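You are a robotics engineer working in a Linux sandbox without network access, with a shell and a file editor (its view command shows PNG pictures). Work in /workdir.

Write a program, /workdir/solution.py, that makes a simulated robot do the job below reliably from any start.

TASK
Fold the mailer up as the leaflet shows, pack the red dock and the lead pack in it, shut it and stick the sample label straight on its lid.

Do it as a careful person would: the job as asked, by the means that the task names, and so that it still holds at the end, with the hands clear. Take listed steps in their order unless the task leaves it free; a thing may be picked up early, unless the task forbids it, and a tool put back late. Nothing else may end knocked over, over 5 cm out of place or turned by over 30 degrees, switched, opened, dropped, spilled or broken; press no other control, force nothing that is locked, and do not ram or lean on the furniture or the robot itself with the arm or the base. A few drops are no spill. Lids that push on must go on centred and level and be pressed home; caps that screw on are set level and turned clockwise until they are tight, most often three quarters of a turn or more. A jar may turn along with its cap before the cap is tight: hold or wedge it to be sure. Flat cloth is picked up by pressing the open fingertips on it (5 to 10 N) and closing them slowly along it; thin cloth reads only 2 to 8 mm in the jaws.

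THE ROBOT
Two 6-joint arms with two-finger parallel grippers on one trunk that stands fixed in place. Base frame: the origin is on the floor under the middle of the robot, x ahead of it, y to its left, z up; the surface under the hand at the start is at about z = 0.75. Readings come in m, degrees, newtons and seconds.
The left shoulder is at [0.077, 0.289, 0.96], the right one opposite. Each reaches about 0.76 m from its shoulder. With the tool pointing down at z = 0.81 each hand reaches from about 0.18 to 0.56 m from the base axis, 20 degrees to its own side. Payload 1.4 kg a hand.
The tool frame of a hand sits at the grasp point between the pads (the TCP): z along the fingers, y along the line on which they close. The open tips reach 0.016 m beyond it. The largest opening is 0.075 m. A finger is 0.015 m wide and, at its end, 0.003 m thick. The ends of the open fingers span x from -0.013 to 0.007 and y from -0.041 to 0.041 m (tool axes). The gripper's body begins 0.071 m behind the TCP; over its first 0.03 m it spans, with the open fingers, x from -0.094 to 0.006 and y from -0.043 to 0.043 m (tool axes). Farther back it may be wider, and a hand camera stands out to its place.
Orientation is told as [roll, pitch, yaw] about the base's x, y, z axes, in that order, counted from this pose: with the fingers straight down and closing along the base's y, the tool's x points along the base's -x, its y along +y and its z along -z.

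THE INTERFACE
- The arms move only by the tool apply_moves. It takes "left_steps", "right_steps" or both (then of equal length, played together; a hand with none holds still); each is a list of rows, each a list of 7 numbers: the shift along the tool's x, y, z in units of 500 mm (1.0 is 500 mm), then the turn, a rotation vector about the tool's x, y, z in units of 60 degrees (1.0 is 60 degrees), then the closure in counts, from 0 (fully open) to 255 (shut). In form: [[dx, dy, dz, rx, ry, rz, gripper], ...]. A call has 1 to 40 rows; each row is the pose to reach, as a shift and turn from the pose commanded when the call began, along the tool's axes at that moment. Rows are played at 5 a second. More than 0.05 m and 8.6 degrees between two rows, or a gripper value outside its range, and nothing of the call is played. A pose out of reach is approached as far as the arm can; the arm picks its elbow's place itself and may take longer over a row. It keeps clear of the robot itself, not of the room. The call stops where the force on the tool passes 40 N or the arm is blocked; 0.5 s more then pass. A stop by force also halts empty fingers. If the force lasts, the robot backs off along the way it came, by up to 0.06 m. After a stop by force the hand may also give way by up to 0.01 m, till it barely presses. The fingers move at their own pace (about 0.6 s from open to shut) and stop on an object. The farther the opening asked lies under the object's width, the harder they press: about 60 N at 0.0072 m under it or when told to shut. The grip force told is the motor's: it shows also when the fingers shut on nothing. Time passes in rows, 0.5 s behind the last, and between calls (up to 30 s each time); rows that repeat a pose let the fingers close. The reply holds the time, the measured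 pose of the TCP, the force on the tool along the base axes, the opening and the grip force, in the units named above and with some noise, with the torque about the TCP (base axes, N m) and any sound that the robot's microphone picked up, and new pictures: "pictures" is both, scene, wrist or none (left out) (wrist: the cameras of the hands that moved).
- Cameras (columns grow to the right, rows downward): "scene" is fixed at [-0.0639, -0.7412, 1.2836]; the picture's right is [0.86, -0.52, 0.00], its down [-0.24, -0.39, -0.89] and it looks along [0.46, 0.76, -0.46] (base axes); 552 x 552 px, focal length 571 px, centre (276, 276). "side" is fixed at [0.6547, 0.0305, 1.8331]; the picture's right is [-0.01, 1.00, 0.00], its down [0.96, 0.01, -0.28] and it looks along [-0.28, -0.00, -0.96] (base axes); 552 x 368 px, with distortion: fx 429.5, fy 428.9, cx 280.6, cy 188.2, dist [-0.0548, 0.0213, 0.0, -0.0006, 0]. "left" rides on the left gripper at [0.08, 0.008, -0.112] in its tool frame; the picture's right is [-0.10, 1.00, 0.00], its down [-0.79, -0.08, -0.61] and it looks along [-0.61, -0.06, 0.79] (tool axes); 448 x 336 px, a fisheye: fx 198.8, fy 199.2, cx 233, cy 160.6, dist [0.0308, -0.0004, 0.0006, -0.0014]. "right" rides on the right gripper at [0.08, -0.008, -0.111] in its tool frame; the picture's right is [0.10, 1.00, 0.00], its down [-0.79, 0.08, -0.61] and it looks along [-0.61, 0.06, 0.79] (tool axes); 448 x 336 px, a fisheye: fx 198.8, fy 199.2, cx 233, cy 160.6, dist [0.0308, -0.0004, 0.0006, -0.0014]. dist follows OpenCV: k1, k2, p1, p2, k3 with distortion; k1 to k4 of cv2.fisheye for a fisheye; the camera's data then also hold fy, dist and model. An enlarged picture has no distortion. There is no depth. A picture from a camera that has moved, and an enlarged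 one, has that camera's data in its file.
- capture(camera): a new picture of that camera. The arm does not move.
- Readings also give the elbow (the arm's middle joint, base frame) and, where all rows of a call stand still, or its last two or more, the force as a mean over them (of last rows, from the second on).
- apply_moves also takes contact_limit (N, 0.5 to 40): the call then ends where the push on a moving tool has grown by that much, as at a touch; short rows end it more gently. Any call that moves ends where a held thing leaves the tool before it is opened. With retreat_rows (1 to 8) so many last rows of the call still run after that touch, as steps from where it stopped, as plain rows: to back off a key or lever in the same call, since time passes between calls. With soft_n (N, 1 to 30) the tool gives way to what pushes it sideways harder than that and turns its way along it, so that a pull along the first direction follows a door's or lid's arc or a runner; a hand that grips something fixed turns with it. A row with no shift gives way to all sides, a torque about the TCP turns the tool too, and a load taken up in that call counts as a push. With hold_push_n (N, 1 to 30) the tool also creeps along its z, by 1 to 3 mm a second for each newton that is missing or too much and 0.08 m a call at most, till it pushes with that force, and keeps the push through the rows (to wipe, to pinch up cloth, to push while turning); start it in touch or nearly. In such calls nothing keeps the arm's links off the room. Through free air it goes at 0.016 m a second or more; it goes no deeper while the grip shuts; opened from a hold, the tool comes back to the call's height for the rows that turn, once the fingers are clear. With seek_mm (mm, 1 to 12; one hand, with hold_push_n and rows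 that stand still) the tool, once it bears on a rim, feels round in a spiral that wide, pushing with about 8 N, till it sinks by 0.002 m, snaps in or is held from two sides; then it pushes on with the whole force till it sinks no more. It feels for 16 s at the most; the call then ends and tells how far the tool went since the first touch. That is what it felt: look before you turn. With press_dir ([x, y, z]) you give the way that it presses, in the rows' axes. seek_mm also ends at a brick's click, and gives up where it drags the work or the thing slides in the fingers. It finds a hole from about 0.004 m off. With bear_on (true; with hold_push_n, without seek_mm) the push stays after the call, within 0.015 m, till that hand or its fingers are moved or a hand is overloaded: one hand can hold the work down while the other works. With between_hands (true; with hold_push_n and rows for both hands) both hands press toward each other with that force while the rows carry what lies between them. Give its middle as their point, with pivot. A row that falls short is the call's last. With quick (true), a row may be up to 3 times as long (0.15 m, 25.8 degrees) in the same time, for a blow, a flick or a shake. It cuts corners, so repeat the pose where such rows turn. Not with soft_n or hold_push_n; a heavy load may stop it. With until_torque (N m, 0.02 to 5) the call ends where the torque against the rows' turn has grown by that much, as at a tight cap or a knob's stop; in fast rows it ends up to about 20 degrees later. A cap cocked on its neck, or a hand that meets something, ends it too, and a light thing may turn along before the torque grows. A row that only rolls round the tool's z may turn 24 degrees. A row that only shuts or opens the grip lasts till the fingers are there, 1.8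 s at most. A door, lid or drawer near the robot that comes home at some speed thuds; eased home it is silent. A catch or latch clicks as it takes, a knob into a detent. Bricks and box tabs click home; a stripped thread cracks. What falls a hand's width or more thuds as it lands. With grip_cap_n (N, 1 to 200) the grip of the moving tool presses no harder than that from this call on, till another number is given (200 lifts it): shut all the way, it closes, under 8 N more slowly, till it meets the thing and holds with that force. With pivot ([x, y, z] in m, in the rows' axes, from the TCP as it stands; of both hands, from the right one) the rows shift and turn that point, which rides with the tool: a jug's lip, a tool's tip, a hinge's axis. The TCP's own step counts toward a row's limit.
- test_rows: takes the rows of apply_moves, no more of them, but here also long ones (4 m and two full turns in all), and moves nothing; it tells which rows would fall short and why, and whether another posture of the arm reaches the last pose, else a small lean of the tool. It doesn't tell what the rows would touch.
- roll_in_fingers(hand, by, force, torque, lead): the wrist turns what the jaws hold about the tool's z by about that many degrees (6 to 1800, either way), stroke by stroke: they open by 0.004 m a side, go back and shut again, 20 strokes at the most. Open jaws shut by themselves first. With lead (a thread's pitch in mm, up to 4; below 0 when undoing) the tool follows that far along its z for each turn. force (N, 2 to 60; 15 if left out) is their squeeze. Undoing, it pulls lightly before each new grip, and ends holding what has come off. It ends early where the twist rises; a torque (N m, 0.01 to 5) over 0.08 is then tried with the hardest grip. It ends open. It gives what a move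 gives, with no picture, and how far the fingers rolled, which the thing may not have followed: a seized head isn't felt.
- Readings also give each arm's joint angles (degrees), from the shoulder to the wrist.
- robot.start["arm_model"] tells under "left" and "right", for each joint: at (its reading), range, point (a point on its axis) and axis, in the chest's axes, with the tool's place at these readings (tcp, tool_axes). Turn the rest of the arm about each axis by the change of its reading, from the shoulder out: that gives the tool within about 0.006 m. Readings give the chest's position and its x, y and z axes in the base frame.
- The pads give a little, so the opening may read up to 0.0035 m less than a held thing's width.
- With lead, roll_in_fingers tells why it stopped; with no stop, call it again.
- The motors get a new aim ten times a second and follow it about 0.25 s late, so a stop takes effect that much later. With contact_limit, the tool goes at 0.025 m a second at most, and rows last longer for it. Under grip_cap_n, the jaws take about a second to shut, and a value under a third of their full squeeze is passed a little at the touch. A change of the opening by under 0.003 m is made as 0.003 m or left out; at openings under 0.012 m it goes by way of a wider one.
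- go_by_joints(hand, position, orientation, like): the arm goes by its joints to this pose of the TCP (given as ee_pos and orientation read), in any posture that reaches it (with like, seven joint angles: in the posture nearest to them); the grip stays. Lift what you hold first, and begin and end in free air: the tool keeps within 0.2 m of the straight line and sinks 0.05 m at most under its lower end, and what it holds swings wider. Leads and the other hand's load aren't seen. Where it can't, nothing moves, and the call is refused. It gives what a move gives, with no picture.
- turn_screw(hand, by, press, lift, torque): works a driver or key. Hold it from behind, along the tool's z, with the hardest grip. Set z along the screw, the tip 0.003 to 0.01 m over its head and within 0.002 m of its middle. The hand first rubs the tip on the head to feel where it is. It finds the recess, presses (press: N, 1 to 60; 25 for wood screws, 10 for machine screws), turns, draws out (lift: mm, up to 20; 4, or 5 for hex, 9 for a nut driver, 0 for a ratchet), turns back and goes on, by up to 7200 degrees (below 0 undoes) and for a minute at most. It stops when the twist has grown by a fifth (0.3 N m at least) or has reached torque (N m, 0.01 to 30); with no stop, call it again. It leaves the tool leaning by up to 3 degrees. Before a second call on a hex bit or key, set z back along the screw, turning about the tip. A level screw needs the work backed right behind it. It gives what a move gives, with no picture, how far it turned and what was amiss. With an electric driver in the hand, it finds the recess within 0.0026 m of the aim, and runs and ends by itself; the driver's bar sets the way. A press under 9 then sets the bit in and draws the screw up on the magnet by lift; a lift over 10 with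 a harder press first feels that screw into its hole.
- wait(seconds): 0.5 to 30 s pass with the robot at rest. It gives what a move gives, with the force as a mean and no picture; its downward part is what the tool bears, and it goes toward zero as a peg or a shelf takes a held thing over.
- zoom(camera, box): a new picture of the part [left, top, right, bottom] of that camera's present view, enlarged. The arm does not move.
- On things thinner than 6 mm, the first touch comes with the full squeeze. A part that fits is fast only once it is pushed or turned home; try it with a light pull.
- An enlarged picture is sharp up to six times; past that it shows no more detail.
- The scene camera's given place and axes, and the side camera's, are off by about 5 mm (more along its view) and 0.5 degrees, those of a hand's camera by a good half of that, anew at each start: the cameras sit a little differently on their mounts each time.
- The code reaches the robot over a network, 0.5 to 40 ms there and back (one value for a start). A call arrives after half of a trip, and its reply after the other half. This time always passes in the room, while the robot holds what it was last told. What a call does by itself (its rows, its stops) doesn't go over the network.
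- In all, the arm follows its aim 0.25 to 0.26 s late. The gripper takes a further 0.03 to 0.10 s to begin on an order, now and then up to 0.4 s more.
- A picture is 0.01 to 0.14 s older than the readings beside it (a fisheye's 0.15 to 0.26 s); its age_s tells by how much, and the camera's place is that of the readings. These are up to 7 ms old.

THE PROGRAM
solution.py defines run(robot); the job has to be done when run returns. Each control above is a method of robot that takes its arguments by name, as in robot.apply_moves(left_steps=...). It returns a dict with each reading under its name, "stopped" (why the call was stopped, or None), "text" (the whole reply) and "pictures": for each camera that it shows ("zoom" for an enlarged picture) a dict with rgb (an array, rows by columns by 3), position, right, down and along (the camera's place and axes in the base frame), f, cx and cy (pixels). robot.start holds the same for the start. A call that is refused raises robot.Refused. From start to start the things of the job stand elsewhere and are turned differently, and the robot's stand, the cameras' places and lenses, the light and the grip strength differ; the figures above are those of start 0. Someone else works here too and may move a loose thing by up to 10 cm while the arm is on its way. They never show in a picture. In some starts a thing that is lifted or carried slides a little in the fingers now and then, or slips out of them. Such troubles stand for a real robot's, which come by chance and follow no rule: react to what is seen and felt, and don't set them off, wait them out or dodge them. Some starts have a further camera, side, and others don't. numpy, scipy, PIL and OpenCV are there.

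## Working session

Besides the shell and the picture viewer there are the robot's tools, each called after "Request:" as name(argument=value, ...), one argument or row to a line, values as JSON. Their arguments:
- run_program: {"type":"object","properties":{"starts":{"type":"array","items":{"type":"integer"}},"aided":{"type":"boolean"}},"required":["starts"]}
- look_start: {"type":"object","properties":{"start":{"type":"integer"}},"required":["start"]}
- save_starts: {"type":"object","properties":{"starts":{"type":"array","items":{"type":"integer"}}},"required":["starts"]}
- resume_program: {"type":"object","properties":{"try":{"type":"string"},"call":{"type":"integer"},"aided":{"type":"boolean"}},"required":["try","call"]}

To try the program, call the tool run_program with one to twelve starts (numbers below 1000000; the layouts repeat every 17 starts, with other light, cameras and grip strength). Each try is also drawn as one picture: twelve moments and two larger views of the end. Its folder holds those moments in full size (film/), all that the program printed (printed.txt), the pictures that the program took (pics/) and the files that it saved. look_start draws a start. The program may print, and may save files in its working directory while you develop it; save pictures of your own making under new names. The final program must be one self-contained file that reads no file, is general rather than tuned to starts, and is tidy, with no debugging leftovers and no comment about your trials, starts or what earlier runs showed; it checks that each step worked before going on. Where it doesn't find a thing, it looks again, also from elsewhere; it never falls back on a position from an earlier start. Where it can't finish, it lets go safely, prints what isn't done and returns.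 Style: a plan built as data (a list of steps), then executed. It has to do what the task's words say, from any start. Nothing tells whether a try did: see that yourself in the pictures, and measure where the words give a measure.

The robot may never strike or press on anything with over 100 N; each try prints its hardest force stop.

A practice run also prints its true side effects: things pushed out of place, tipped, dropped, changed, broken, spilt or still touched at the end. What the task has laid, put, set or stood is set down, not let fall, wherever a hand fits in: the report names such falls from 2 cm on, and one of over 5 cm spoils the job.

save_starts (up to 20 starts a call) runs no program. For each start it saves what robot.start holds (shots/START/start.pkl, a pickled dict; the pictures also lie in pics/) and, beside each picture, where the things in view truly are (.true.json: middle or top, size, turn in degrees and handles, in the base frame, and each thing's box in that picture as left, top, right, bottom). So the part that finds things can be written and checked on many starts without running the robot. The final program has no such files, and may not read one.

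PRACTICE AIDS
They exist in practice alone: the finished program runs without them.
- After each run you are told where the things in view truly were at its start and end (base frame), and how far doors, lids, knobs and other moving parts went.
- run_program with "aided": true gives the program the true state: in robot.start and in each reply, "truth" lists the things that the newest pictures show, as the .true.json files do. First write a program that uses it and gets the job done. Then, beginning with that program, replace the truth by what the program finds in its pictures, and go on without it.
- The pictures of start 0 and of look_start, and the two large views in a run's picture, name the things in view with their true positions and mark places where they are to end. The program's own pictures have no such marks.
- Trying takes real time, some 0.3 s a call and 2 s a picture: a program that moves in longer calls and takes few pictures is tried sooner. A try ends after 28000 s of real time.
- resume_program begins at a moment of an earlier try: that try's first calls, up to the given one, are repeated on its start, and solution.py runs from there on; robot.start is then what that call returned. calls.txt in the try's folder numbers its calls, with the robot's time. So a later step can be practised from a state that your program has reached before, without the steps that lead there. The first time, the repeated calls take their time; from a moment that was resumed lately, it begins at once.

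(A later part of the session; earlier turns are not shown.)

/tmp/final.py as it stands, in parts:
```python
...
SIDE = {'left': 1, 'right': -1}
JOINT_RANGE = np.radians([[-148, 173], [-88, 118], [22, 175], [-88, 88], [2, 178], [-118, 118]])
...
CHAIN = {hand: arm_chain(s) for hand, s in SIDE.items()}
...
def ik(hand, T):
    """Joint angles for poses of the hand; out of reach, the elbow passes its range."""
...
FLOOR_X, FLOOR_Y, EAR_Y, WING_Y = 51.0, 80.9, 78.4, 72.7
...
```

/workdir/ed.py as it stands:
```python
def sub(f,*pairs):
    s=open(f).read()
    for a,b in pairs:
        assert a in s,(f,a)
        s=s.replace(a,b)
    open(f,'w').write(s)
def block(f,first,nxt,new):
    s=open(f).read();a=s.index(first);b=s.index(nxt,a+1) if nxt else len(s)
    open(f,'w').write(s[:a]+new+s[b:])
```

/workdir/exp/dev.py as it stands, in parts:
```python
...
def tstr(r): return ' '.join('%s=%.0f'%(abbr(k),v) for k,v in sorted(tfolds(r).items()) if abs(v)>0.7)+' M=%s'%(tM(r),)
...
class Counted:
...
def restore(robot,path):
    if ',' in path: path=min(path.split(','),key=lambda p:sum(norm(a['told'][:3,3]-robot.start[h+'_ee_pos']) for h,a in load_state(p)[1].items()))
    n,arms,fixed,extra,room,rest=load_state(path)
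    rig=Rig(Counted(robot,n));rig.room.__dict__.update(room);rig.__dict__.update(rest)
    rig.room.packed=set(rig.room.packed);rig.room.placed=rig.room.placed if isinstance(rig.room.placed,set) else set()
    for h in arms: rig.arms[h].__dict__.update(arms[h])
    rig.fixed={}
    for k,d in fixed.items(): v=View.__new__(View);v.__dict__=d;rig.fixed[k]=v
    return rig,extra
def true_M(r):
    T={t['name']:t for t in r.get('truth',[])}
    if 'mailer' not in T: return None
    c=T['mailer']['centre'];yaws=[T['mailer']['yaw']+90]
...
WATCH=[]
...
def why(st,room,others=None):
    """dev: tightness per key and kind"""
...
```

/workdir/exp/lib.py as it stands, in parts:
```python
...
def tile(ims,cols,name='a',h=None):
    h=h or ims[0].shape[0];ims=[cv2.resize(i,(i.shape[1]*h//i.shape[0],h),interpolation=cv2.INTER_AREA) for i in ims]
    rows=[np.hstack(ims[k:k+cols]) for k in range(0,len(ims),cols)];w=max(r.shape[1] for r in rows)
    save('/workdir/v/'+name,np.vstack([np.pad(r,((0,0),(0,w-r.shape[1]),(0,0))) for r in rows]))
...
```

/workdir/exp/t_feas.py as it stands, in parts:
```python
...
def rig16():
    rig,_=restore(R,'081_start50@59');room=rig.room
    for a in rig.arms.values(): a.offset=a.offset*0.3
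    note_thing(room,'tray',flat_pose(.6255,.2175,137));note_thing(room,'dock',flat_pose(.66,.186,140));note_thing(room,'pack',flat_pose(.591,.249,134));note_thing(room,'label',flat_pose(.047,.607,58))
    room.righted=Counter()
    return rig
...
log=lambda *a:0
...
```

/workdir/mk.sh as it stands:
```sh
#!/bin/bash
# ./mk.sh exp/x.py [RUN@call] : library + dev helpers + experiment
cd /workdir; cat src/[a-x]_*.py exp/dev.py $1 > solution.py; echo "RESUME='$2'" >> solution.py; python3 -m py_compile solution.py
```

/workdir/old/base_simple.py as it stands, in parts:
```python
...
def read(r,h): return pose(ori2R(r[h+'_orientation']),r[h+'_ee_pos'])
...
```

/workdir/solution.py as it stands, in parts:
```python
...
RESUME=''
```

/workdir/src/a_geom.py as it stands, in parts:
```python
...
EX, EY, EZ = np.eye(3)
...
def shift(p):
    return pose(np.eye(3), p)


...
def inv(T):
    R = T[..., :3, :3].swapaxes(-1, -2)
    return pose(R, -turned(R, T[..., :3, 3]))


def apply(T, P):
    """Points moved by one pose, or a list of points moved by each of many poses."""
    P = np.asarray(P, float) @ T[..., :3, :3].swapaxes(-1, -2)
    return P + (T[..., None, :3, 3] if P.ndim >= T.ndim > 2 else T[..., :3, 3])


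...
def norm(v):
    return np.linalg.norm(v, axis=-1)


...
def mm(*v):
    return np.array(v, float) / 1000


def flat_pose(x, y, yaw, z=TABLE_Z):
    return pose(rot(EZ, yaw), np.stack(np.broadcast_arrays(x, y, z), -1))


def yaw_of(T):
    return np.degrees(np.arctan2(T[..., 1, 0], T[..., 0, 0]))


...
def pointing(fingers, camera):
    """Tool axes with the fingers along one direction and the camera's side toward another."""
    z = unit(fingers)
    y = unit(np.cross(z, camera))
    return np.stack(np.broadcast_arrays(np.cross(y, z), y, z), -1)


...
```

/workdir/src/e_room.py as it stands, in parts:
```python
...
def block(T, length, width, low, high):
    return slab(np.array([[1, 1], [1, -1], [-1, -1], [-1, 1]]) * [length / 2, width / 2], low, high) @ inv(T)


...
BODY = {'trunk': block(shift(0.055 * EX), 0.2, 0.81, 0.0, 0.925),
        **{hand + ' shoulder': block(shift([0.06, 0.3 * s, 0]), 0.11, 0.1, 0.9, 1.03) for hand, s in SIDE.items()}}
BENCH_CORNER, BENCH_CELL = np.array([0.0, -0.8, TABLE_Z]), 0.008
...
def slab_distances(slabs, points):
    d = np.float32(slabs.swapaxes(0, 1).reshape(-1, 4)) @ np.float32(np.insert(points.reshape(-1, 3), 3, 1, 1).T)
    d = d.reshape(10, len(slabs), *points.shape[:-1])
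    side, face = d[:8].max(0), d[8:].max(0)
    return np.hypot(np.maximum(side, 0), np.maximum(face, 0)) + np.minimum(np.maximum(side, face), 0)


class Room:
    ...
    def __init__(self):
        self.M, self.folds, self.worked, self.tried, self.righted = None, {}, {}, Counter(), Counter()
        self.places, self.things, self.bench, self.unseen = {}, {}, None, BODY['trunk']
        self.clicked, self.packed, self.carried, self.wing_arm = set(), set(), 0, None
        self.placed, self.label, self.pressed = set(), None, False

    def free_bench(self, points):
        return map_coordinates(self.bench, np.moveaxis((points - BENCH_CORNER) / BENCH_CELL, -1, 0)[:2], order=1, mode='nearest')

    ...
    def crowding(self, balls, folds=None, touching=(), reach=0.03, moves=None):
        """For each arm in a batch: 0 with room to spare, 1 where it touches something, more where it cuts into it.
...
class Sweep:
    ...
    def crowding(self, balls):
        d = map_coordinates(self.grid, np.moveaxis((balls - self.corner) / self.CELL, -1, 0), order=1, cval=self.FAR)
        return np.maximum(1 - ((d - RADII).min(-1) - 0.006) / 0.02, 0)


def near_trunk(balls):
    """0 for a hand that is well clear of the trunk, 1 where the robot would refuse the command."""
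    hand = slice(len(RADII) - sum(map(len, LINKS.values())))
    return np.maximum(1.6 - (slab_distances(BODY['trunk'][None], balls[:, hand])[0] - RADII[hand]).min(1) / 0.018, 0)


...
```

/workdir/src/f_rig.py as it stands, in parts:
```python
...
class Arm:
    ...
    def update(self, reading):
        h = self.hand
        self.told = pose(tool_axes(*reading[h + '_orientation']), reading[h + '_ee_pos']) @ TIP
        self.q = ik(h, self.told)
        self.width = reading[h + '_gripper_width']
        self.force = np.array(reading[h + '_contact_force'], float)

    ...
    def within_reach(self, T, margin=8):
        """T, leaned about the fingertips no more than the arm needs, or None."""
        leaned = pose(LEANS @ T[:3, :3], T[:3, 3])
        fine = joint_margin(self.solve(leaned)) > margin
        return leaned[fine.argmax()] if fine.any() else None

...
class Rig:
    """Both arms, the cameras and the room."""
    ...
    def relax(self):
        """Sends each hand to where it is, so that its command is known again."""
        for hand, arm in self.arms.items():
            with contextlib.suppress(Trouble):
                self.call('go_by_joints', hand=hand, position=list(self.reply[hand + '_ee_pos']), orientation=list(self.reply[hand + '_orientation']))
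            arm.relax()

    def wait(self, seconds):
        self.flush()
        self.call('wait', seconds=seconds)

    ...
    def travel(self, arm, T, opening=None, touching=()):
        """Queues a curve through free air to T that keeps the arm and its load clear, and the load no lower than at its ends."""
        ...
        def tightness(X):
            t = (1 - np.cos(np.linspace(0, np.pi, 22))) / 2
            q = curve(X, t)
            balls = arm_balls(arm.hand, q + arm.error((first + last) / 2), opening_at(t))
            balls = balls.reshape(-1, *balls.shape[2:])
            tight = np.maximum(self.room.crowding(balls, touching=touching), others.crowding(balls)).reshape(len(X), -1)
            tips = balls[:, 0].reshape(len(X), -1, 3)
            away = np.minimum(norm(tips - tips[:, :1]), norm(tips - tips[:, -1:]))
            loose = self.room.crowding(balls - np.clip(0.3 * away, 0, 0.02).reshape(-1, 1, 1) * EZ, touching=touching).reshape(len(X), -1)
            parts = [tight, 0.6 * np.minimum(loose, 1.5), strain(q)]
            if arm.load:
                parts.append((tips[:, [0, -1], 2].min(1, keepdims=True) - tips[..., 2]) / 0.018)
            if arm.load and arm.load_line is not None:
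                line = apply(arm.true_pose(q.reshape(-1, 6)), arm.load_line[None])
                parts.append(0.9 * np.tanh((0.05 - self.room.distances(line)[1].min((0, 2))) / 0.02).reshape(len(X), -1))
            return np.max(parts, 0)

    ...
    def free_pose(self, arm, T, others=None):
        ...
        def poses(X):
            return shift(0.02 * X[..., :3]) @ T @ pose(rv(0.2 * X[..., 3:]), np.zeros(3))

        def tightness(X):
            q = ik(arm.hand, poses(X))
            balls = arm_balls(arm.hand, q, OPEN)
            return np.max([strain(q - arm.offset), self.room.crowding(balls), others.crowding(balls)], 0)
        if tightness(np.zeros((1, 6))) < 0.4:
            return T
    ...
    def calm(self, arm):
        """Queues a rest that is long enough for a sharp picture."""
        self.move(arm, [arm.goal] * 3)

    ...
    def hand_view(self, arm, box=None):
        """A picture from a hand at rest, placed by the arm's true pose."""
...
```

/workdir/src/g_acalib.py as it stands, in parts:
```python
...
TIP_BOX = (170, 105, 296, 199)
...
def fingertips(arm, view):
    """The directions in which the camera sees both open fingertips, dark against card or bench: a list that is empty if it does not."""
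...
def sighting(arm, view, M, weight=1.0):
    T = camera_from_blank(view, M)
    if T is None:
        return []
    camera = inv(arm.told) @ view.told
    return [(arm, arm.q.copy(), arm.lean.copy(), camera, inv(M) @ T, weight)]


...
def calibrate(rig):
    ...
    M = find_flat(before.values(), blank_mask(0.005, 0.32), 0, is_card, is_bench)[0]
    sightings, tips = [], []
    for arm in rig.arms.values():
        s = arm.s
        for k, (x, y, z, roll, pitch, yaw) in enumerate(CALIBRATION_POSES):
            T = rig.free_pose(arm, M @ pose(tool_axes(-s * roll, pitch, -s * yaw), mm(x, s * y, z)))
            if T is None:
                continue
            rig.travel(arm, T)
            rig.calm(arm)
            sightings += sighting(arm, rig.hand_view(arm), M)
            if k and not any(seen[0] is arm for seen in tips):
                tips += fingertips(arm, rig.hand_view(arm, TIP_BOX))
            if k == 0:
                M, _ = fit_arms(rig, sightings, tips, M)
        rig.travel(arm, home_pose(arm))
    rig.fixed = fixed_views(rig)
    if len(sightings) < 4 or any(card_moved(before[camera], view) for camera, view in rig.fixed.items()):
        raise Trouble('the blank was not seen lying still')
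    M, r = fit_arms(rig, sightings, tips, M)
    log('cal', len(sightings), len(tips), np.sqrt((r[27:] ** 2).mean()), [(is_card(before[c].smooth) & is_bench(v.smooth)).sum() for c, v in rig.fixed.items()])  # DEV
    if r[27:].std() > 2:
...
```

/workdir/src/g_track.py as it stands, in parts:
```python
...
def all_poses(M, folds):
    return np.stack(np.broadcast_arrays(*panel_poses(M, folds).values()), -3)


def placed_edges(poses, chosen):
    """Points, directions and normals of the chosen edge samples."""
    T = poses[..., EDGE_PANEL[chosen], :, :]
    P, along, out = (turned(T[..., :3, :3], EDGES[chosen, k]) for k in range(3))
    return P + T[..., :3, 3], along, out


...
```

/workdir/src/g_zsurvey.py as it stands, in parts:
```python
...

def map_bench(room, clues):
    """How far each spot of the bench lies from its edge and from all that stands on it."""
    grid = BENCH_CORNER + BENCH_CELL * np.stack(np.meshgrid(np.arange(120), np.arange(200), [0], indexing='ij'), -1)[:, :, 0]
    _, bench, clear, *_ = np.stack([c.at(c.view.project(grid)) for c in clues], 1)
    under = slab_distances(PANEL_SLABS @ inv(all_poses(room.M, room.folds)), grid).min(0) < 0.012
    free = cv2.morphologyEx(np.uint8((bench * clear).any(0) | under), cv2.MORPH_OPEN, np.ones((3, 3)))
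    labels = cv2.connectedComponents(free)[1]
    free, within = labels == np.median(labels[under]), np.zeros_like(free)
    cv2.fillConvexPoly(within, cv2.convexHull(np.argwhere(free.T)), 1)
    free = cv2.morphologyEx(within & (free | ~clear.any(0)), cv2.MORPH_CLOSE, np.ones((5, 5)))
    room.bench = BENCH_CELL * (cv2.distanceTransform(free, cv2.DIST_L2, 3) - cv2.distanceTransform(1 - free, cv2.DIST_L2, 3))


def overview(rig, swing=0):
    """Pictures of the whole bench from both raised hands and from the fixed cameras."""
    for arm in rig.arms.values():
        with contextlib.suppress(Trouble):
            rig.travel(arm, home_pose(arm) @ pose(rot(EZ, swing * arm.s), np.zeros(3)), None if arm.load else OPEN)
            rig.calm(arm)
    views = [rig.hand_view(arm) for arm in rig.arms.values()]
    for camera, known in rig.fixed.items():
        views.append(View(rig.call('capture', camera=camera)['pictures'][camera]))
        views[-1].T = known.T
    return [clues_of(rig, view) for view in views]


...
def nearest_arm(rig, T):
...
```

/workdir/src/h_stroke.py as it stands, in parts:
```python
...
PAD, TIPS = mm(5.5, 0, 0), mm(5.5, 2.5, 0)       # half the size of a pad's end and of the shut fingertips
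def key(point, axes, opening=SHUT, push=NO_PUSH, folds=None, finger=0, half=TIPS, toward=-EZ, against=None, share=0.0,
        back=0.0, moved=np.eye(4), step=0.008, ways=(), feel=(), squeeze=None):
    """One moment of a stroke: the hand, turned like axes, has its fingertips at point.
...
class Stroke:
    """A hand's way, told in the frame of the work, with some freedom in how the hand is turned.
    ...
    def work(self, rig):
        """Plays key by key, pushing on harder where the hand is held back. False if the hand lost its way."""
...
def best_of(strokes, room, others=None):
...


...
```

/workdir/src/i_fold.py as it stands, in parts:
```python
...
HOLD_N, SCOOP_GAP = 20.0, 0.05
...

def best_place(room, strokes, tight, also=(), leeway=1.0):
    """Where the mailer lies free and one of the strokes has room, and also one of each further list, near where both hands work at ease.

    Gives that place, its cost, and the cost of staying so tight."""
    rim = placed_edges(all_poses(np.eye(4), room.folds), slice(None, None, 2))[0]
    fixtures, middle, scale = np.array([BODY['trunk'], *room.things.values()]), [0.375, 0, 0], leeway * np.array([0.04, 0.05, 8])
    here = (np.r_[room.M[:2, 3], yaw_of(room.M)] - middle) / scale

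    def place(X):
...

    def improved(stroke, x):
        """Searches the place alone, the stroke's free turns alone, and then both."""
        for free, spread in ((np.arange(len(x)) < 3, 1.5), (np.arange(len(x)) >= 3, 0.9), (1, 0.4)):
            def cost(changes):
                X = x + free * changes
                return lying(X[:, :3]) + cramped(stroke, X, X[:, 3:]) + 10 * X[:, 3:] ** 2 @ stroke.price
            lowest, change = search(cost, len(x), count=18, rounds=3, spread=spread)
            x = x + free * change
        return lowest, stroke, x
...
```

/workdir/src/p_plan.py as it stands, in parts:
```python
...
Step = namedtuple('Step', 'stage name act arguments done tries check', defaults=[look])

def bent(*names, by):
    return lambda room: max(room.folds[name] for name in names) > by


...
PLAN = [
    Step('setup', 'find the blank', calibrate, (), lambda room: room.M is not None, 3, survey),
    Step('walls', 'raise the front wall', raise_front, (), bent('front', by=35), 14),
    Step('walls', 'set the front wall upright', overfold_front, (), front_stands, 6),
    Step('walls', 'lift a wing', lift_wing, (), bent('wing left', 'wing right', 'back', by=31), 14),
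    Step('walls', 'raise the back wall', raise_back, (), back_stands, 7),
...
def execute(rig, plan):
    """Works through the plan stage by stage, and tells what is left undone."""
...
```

```bash
cd /workdir && PYTHONPATH=. python3 - <<'E'
from ed import *
sub('src/f_rig.py',
("            tight = np.maximum(self.room.crowding(balls, touching=touching), others.crowding(balls)).reshape(len(X), -1)",
 "            tight = np.max([self.room.crowding(balls, touching=touching), others.crowding(balls), near_trunk(balls)], 0).reshape(len(X), -1)"),
("self.room.crowding(balls), others.crowding(balls)], 0)\n        if tightness","self.room.crowding(balls), others.crowding(balls), near_trunk(balls)], 0)\n        if tightness"))
sub('src/g_acalib.py',("""            rig.travel(arm, T)
            rig.calm(arm)
            sightings += sighting(arm, rig.hand_view(arm), M)
            if k and not any(seen[0] is arm for seen in tips):
                tips += fingertips(arm, rig.hand_view(arm, TIP_BOX))
""","""            with contextlib.suppress(Trouble):
                rig.travel(arm, T)
                rig.calm(arm)
                sightings += sighting(arm, rig.hand_view(arm), M)
                if k and not any(seen[0] is arm for seen in tips):
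                    tips += fingertips(arm, rig.hand_view(arm, TIP_BOX))
"""))
sub('src/e_room.py',("        self.places, self.things, self.bench, self.unseen = {}, {}, None, BODY['trunk']\n",
"        self.places, self.things, self.unseen = {}, {}, BODY['trunk']\n        self.bench = self.open = self.middle = None\n"),
("""    def free_bench(self, points):
        return map_coordinates(self.bench, np.moveaxis(""","""    def free_bench(self, points, or_air=False):
        return map_coordinates(self.open if or_air else self.bench, np.moveaxis("""))
block('src/g_zsurvey.py',"def map_bench","    grid = ",'''def depth_within(mask):
    return BENCH_CELL * (cv2.distanceTransform(np.uint8(mask), cv2.DIST_L2, 3) - cv2.distanceTransform(1 - np.uint8(mask), cv2.DIST_L2, 3))


def map_bench(room, clues):
    """How far each spot of the bench lies from its edge and from all that stands on it, the same with the air before it, and where it is best to work."""
''')
block('src/g_zsurvey.py',"    free = cv2.morphologyEx(within &","def overview",'''    room.bench = depth_within(cv2.morphologyEx(within & (free | ~clear.any(0)), cv2.MORPH_CLOSE, np.ones((5, 5))))
    before = np.max([room.free_bench(share * grid) for share in np.linspace(0.3, 1, 15)], 0) < 0.012
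    room.open = depth_within((room.bench > 0) | before)
    room.middle = min(grid[depth_within(within) > 0.08, :2], key=lambda spot: norm(spot - [0.375, 0]))


''')
block('src/i_fold.py',"def best_place","    def improved(",'''def from_shoulders(M):
    """How far the mailer lies from the farther shoulder."""
    return np.max([norm((M[..., :3, 3] - CHAIN[hand][0][0])[..., :2]) for hand in SIDE], 0)


def unease(room, places):
    """How badly the mailer lies at each place (x, y, yaw): near things, also on its way there, off the bench or out of reach. Its flaps may overhang if they must."""
    rim, feet = placed_edges(all_poses(np.eye(4), room.folds), slice(None, None, 2))[0], [mm(-FLOOR_X, 0, 0), mm(0, FLOOR_Y, 0), mm(0, -FLOOR_Y, 0)]
    fixtures, here, M = np.array([BODY['trunk'], *room.things.values()]), np.r_[room.M[:2, 3], yaw_of(room.M)], flat_pose(*places.T)

    def from_things(places):
        return slab_distances(fixtures, apply(flat_pose(*places.T), rim[None])).min((0, 2))
    near_here = 0.022 - from_things(here[None])[0]
    apart = np.min([from_things(places)] + [from_things(here + t * (places - here)) + max(near_here - 0.025 * t, 0) for t in (0.15, 0.3, 0.5, 0.75)], 0)
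    off_bench, in_doubt = ((0.018 - (room.free_bench(apply(M, rim[None]), or_air) + 0.3 * rim[:, 2]).min(1)) / 0.005 for or_air in (False, True))
    lacking = [(0.022 - apart) / 0.008, (0.01 - apart) / 0.002, np.maximum(np.minimum(off_bench, 3), in_doubt),
               (0.025 - room.free_bench(apply(M, [feet])).min(1)) / 0.005, (from_shoulders(M) - 0.6) / 0.02]
    return (np.maximum(lacking, 0) ** 2).sum(0)


def shove_blank(rig):
    """A pad pushes a blank that lies out of one hand's reach toward that hand, by the end of a flap. Then it has to be found anew."""
    room, arm, strokes = rig.room, nearest_arm(rig, rig.room.M), []
    inward = -arm.s * EY
    moves = shift(np.arange(0.03, 0.15, 0.005)[:, None] * (inward + 0.15 * EX))
    move = moves[(unease(room, np.c_[(room.M @ moves)[:, :2, 3], yaw_of(room.M @ moves)]) + 200 * from_shoulders(room.M @ moves)).argmin()]
    for camera in (EX, -EX):
        axes = pointing(0.06 * inward - EZ, camera)

        def at(outside, height, **more):
            return key(mm(18, arm.s * (211.6 + outside), height), axes, SCOOP_GAP, finger=-np.sign(axes[:, 1] @ inward), half=PAD, **more)
        parts = ([at(8, 45), at(8, 8, step=0.012)], [at(8, 0, push=-2 * EZ, step=0.002, feel=[EZ])],
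                 [at(0, 0, push=2.5 * (inward - EZ), moved=D, step=0.004) for D in (np.eye(4), move)], [at(8, 0, moved=move), at(8, 45, moved=move)])
        strokes.append(Stroke(arm, room.M, parts, ([8 * inward], ()), ('bench',)))
    play_alone(rig, best_of(strokes, room))
    log('   shoved', move[:2, 3], tstr(rig.reply))  # DEV
    room.M = None


def best_place(room, strokes, tight, also=(), leeway=1.0):
    """Where the mailer lies free and one of the strokes has room, and also one of each further list, near where both hands work at ease.

    Gives that place, its cost, and the cost of staying so tight."""
    middle, scale = [*room.middle, 0], leeway * np.array([0.04, 0.05, 8])
    here = (np.r_[room.M[:2, 3], yaw_of(room.M)] - middle) / scale

    def place(X):
        return flat_pose(*(middle + scale * X[..., :3]).T)

    def cramped(stroke, X, choices):
        landings = [room.free_bench(apply(place(X), k['point'])) for k in stroke.keys if len(k['feel']) == 1]
        off_bench = sum(np.maximum((0.012 - landing) / 0.005, 0) ** 2 for landing in landings)
        return 20 * stroke.tightness(choices, room, moves=place(X) @ inv(room.M)).max(0) ** 2 + off_bench

    def lying(X):
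        further = sum(np.min([cramped(stroke, X, np.tile(stroke.x, (len(X), 1))) for stroke in group], 0) for group in also)
        return unease(room, middle + scale * X) + 20 * np.log1p((X ** 2).sum(1) / 20) + further

''')
sub('src/p_plan.py',("    Step('walls', 'raise the front wall'","    Step('setup', 'push the blank within reach', shove_blank, (), within_reach, 2, survey),\n    Step('walls', 'raise the front wall'"),
("def bent(","def within_reach(room):\n    return from_shoulders(room.M) < 0.65 + 0.015 * room.tried['push the blank within reach']\n\n\ndef bent("),
("lambda room: room.M is not None, 3, survey","lambda room: room.M is not None, 5, survey"))
# old states: build the new maps
sub('exp/dev.py',("    for h in arms: rig.arms[h].__dict__.update(arms[h])\n","""    for h in arms: rig.arms[h].__dict__.update(arms[h])
    if rig.room.open is None and rig.room.bench is not None:
        r=rig.room;grid = BENCH_CORNER + BENCH_CELL * np.stack(np.meshgrid(np.arange(120), np.arange(200), [0], indexing='ij'), -1)[:, :, 0]
        r.open=depth_within((r.bench>0)|(np.max([r.free_bench(t*grid) for t in np.linspace(.3,1,15)],0)<.012))
        w=np.zeros(r.bench.shape,np.uint8);cv2.fillConvexPoly(w, cv2.convexHull(np.argwhere((r.bench>0).T)), 1)
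        r.middle=min(grid[depth_within(w) > 0.08, :2], key=lambda spot: norm(spot - [0.375, 0]))
"""))
E
grep -n "def rv\|def shift\|def flat_pose\|def norm" -A3 src/a_geom.py | head -30
cat > exp/u0.py <<'E'
def main(robot):
    rig=restore(robot,RESUME)[0] if RESUME else Rig(Counted(robot))
    WATCH[:]=['front','back','wing left','wing right'];TMAX[0]=900
    execute(rig,PLAN[:6]);rig.wait(0.5)
E
./mk.sh exp/u0.py; python3 - <<'E'
exec(open('/workdir/exp/t_feas.py').read().split('OUT=[]')[0])
rig=rig16();print(rig.room.middle)
play_alone=lambda rig,s:print(s.tight,s.x,s.keys[-1]['moved'][:2,3],(rig.room.M@s.keys[-1]['moved'])[:2,3])
shove_blank(rig)
for r in ('106_start90','106_start127','106_start130','106_start129','106_start70','106_start125','106_start137'):
    n=sorted(pickle.load(open('runs/%s/auto.pkl'%r,'rb')))[70];rig,_=restore(R,r+'@%d'%n);print(r,rig.room.middle)
E
```

```text
27:def rv(v):
28-    """Rotation matrices of rotation vectors."""
29-    v = np.array(v, float)
30-    return Rotation.from_rotvec(v.reshape(-1, 3)).as_matrix().reshape(v.shape + (3,))
--
51:def shift(p):
52-    return pose(np.eye(3), p)
53-
54-
--
82:def norm(v):
83-    return np.linalg.norm(v, axis=-1)
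84-
85-
--
95:def flat_pose(x, y, yaw, z=TABLE_Z):
96-    return pose(rot(EZ, yaw), np.stack(np.broadcast_arrays(x, y, z), -1))
97-
98-
[0.448 0.16 ]
1.2666462421417237 [-3.484] [ 0.013 -0.09 ] [0.313 0.293]
106_start90 [0.384 0.   ]
106_start127 [0.376 0.   ]
106_start130 [0.376 0.   ]
106_start129 [0.376 0.   ]
106_start70 [0.376 0.   ]
106_start125 [0.376 0.   ]
106_start137 [0.376 0.   ]
```

```bash
cd /workdir && PYTHONPATH=. python3 - <<'E'
from ed import *
sub('src/i_fold.py',("([8 * inward], ()), ('bench',)))","([8 * inward, 15 * EZ], ()), ('bench',)))"))
E
python3 - <<'E'
exec(open('/workdir/exp/t_feas.py').read().split('OUT=[]')[0])
rig=rig16();log=print
def play_alone(rig,s):print(s.tight,s.x,s.keys[-1]['moved'][:2,3],(rig.room.M@s.keys[-1]['moved'])[:2,3],np.degrees(ik('left',s.poses())).round());why(s,rig.room)
shove_blank(rig);print(np.degrees(JOINT_RANGE))
E
```

```text
0.16338579124874553 [-1.47  -2.155] [ 0.013 -0.09 ] [0.313 0.293] [[-59.  22. 121.  47.  94. -48.]
 [-59.  28. 123.  39.  94. -48.]
 [-59.  30. 124.  37.  94. -48.]
 [-58.  29. 125.  37.  93. -47.]
 [-40.  28. 127.  36.  90. -29.]
 [-41.  28. 127.  36.  90. -31.]
 [-41.  20. 124.  46.  90. -31.]]
why left [-1.5 -2.2]
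   shoved [ 0.013 -0.09 ]  M=None
[[-148.  173.]
 [ -88.  118.]
 [  22.  175.]
 [ -88.   88.]
 [   2.  178.]
 [-118.  118.]]
```

```bash
cd /workdir && ./mk.sh exp/u0.py
```

```text
(no output)
```

Request:
run_program(
  starts=[67],
  aided=true,
)

```text
start 67: the program ran to its end; ended at 457 s after 272 calls; force stops 0; side effects: none; picture: runs/109_start67/film.png
truly, at the start (base frame, m): mailer middle [0.261, 0.347, 0.751], turned -59.0 degrees; red dock middle [0.66, 0.186, 0.778], turned 50.0 degrees; mailer inside top [0.264, 0.349, 0.752], turned -59.0 degrees; lead pack middle [0.591, 0.249, 0.764], turned 44.0 degrees; sample label middle [0.047, 0.607, 0.825], turned -32.0 degrees; mailer left back ear middle [0.279, 0.475, 0.751], turned to 0.0 degrees (shut 90.0, open 0.0); mailer back wall middle [0.332, 0.389, 0.751], turned to -0.0 degrees (shut 90.0, open 0.0); mailer left outer wall middle [0.203, 0.444, 0.751], turned to -0.0 degrees (shut 90.0, open 0.0); mailer left wall top middle [0.186, 0.473, 0.751], turned to -0.0 degrees (shut 90.0, open 0.0); mailer left lid wing middle [0.354, 0.514, 0.751], turned to 0.0 degrees (shut 90.0, open 0.0); mailer lid middle [0.403, 0.431, 0.751], turned to -0.0 degrees (shut 90.0, open 0.0); mailer left inner wall middle [0.168, 0.502, 0.751], turned to -0.0 degrees (shut 90.0, open 0.0); mailer left front ear middle [0.14, 0.391, 0.751], turned to -0.0 degrees (shut 90.0, open 0.0); mailer front wall middle [0.19, 0.304, 0.751], turned to 0.0 degrees (shut 90.0, open 0.0); mailer right back ear middle [0.383, 0.302, 0.751], turned to 0.0 degrees (shut 90.0, open 0.0); mailer right outer wall middle [0.319, 0.25, 0.751], turned to -0.0 degrees (shut 90.0, open 0.0)
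truly, at the end (base frame, m): mailer middle [0.313, 0.33, 0.751], turned -63.0 degrees; red dock middle [0.66, 0.186, 0.778], turned 50.0 degrees; mailer inside top [0.316, 0.331, 0.752], turned -63.0 degrees; lead pack middle [0.591, 0.249, 0.764], turned 44.0 degrees; sample label middle [0.047, 0.607, 0.825], turned -32.0 degrees; mailer right front ear middle [0.306, 0.214, 0.781], turned to -7.0 degrees (shut 90.0, open 0.0); mailer left inner wall middle [0.231, 0.491, 0.751], turned to 0.0 degrees (shut 90.0, open 0.0); mailer left wall top middle [0.246, 0.461, 0.751], turned to 0.0 degrees (shut 90.0, open 0.0); mailer left front ear middle [0.215, 0.393, 0.781], turned to -7.0 degrees (shut 90.0, open 0.0); mailer left outer wall middle [0.262, 0.431, 0.751], turned to -0.0 degrees (shut 90.0, open 0.0); mailer right wall top middle [0.379, 0.198, 0.751], turned to -0.0 degrees (shut 90.0, open 0.0); mailer right inner wall middle [0.394, 0.168, 0.751], turned to -0.0 degrees (shut 90.0, open 0.0); mailer right outer wall middle [0.364, 0.229, 0.751], turned to 0.1 degrees (shut 90.0, open 0.0); mailer left back ear middle [0.34, 0.456, 0.751], turned to 0.2 degrees (shut 90.0, open 0.0); mailer front wall middle [0.263, 0.305, 0.782], turned to 81.6 degrees (shut 90.0, open 0.0); mailer right back ear middle [0.431, 0.276, 0.751], turned to 0.2 degrees (shut 90.0, open 0.0)
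truly, parts that move: mailer left back ear turns from 90 (shut) to 0 (open) degrees: 0 at the start, 0 to 0.2 on the way, 0.2 at the end; mailer back wall turns from 90 (shut) to 0 (open) degrees: -0 at the start, -0.4 to 1 on the way, -0 at the end; mailer left outer wall turns from 90 (shut) to 0 (open) degrees: -0 at the start, -0 to 0.2 on the way, -0 at the end; mailer left wall top turns from 90 (shut) to 0 (open) degrees: -0 at the start, -0 to -0 on the way, 0 at the end; mailer left lid wing turns from 90 (shut) to 0 (open) degrees: 0 at the start, 0 to 0 on the way, 0 at the end; mailer lid turns from 90 (shut) to 0 (open) degrees: -0 at the start, -0 to 0.1 on the way, 0.1 at the end; mailer left inner wall turns from 90 (shut) to 0 (open) degrees: -0 at the start, -0 to -0 on the way, 0 at the end; mailer left front ear turns from 90 (shut) to 0 (open) degrees: -0 at the start, -18.3 to -0 on the way, -7 at the end
While trying to lift a wing: there is no room for both hands.
While trying to lift a wing: there is no room for both hands.
While trying to lift a wing: there is no room for both hands.
While trying to lift a wing: there is no room for both hands.
While trying to lift a wing: there is no room for both hands.
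While trying to lift a wing: there is no room for both hands.
While trying to lift a wing: there is no room for both hands.
While trying to lift a wing: there is no room for both hands.
While trying to lift a wing: there is no room for both hands.
While trying to lift a wing: there is no room for both hands.
While trying to lift a wing: there is no room for both hands.
While trying to lift a wing: there is no room for both hands.
While trying to lift a wing: there is no room for both hands.
While trying to lift a wing: there is no room for both hands.
Stopped: no try to lift a wing worked. Not done: lift a wing, raise the back wall.
```

```bash
cd /workdir && grep -v "^  key\|^     " runs/109_start67/log.txt | cut -c1-150 | head -90
```

```text
## find the blank
cal 7 1 0.4977028984351011 [np.int64(0), np.int64(0)]
fixed True
fixed True
   find dock 2.1
   find label 3.8
   find pack 3.8
## push the blank within reach
   plan left 0.13 [-1.3 -2. ]
   near 0.54 [ 0.6 -2.6 -1.9] [-0.6 -0.3 -0.1]
    feel [-0.6]
   shoved [ 0.012 -0.08 ]  M=([0.315, 0.281, 0.751], 34.0, 0)
## find the blank
cal 9 1 1.1148133932911666 [np.int64(0), np.int64(0)]
fixed True
fixed True
   find dock 2.0
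   find label 3.8
   find pack 3.8
## raise the front wall
   plan right 0 0.27 [ 1.   0.8  0.4 -0.  -1.1] 0.23 [-0.7  1.  -0.4  0.2  0.2]
   near 0.61 [ 1.   0.8 -1.4] [ 0.5  0.6 -0.2]
    feel [-1.4]
    feel [-0.1]
    feel [ 3.8 -0.9]
== @105 t136 q0.59/1 front=6 M 307 286 35
## raise the front wall
   plan right 0 0.1 [ 1.5  0.7 -0.5 -0.1 -0.5] 0.17 [-0.3  1.  -0.4  0.3  0.4]
   near 0.57 [ 1.2  0.4 -0.3] [ 0.2  0.7 -0.4]
    feel [-0.9]
    feel [3.3 1. ]
== @123 t165 q0.62/1 front=31 M 307 286 35
## raise the front wall
   plan right 0 0.26 [ 1.2  0.9 -0.4 -0.2 -0.2] 0.21 [-0.5  0.9 -0.3  0.1  0.2]
   near 0.49 [ 0.4 -0.  -0.3] [ 0.5  0.4 -0.4]
    feel [5.  2.5]
== @139 t192 q0.63/1 front=50 M 306 287 35
## set the front wall upright
   plan right 0 0.29 [ 0.3 -0.1  0.3  0.4 -0.3 -0.3  0.2] 0.37 [-0.2  0.7 -0.3  0.3  0. ]
   near 0.58 [ 0.1 -0.2  1.3] [0.2 0.3 0.2]
== @156 t230 q0.66/1 front=87 FEL=-5 FER=-6 M 306 287 35
## lift a wing
   place 43.4 51.9 3.47 [0.298 0.339] 29
   place 40.4 39.8 3.28 [0.257 0.283] 17
   plan right 0.65 [3.]
   near 0.44 [0.8 1.1 0.5] [ 0.7  0.4 -0.3]
== @169 t257 q0.63/1 front=84 FEL=-5 FER=-6 M 256 291 18
   find dock 2.1
   find label 3.8
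   find pack 3.8
## lift a wing
   place 42.5 38.7 1.41 [0.303 0.337] 28
   place 43.4 38.7 0.9 [0.261 0.292] 17
   plan right 0.77 [3.2]
   near 0.53 [-0.   3.6 -2.9] [-0.4 -0.2  0.4]
== @191 t295 q0.66/1 front=82 FEL=-6 FER=-5 M 303 336 28
   find dock 2.0
   find label 3.8
   find pack 3.8
## lift a wing
   place 42.6 40.9 0.29 [0.312 0.336] 26
   place 43.2 40.9 3.46 [0.262 0.283] 18
   plan left 0 0.0 [0. 0. 0. 0. 0.] 2.5 [ 3.8 -1.1 -0.9 -0.6 -1.5]
why left [0. 0. 0. 0. 0.]
why right [ 3.8 -1.1 -0.9 -0.6 -1.5]
TROUBLE there is no room for both hands
== @206 t318 q0.65/1 front=82 FEL=-6 FER=-6 M 303 336 28
## lift a wing
   place 43.2 40.8 0.29 [0.311 0.341] 27
   place 40.0 40.8 3.46 [0.263 0.289] 16
   plan left 0 0.0 [0. 0. 0. 0. 0.] 2.88 [ 1.9 -1.3 -0.7 -1.1 -0.8]
why left [0. 0. 0. 0. 0.]
why right [ 1.9 -1.3 -0.7 -1.1 -0.8]
TROUBLE there is no room for both hands
== @211 t328 q0.65/1 front=81 FEL=-6 FER=-5 M 302 336 28
## lift a wing
   place 42.4 40.9 0.29 [0.307 0.34 ] 28
   place 48.0 40.9 3.46 [0.262 0.298] 14
   plan left 0 0.0 [0. 0. 0. 0. 0.] 2.54 [ 2.6 -1.2 -0.9 -0.6 -2.5]
why left [0. 0. 0. 0. 0.]
why right [ 2.6 -1.2 -0.9 -0.6 -2.5]
TROUBLE there is no room for both hands
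== @216 t339 q0.65/1 front=81 FEL=-6 FER=-6 M 303 336 28
## lift a wing
   place 42.7 40.9 0.28 [0.306 0.335] 27
   place 43.2 40.9 3.46 [0.262 0.273] 18
   plan left 1 0.0 [0. 0. 0. 0. 0.] 2.09 [ 3.2 -1.  -0.9 -1.8 -4.6]
why left [0. 0. 0. 0. 0.]
why right [ 3.2 -1.  -0.9 -1.8 -4.6]
TROUBLE there is no room for both hands
```

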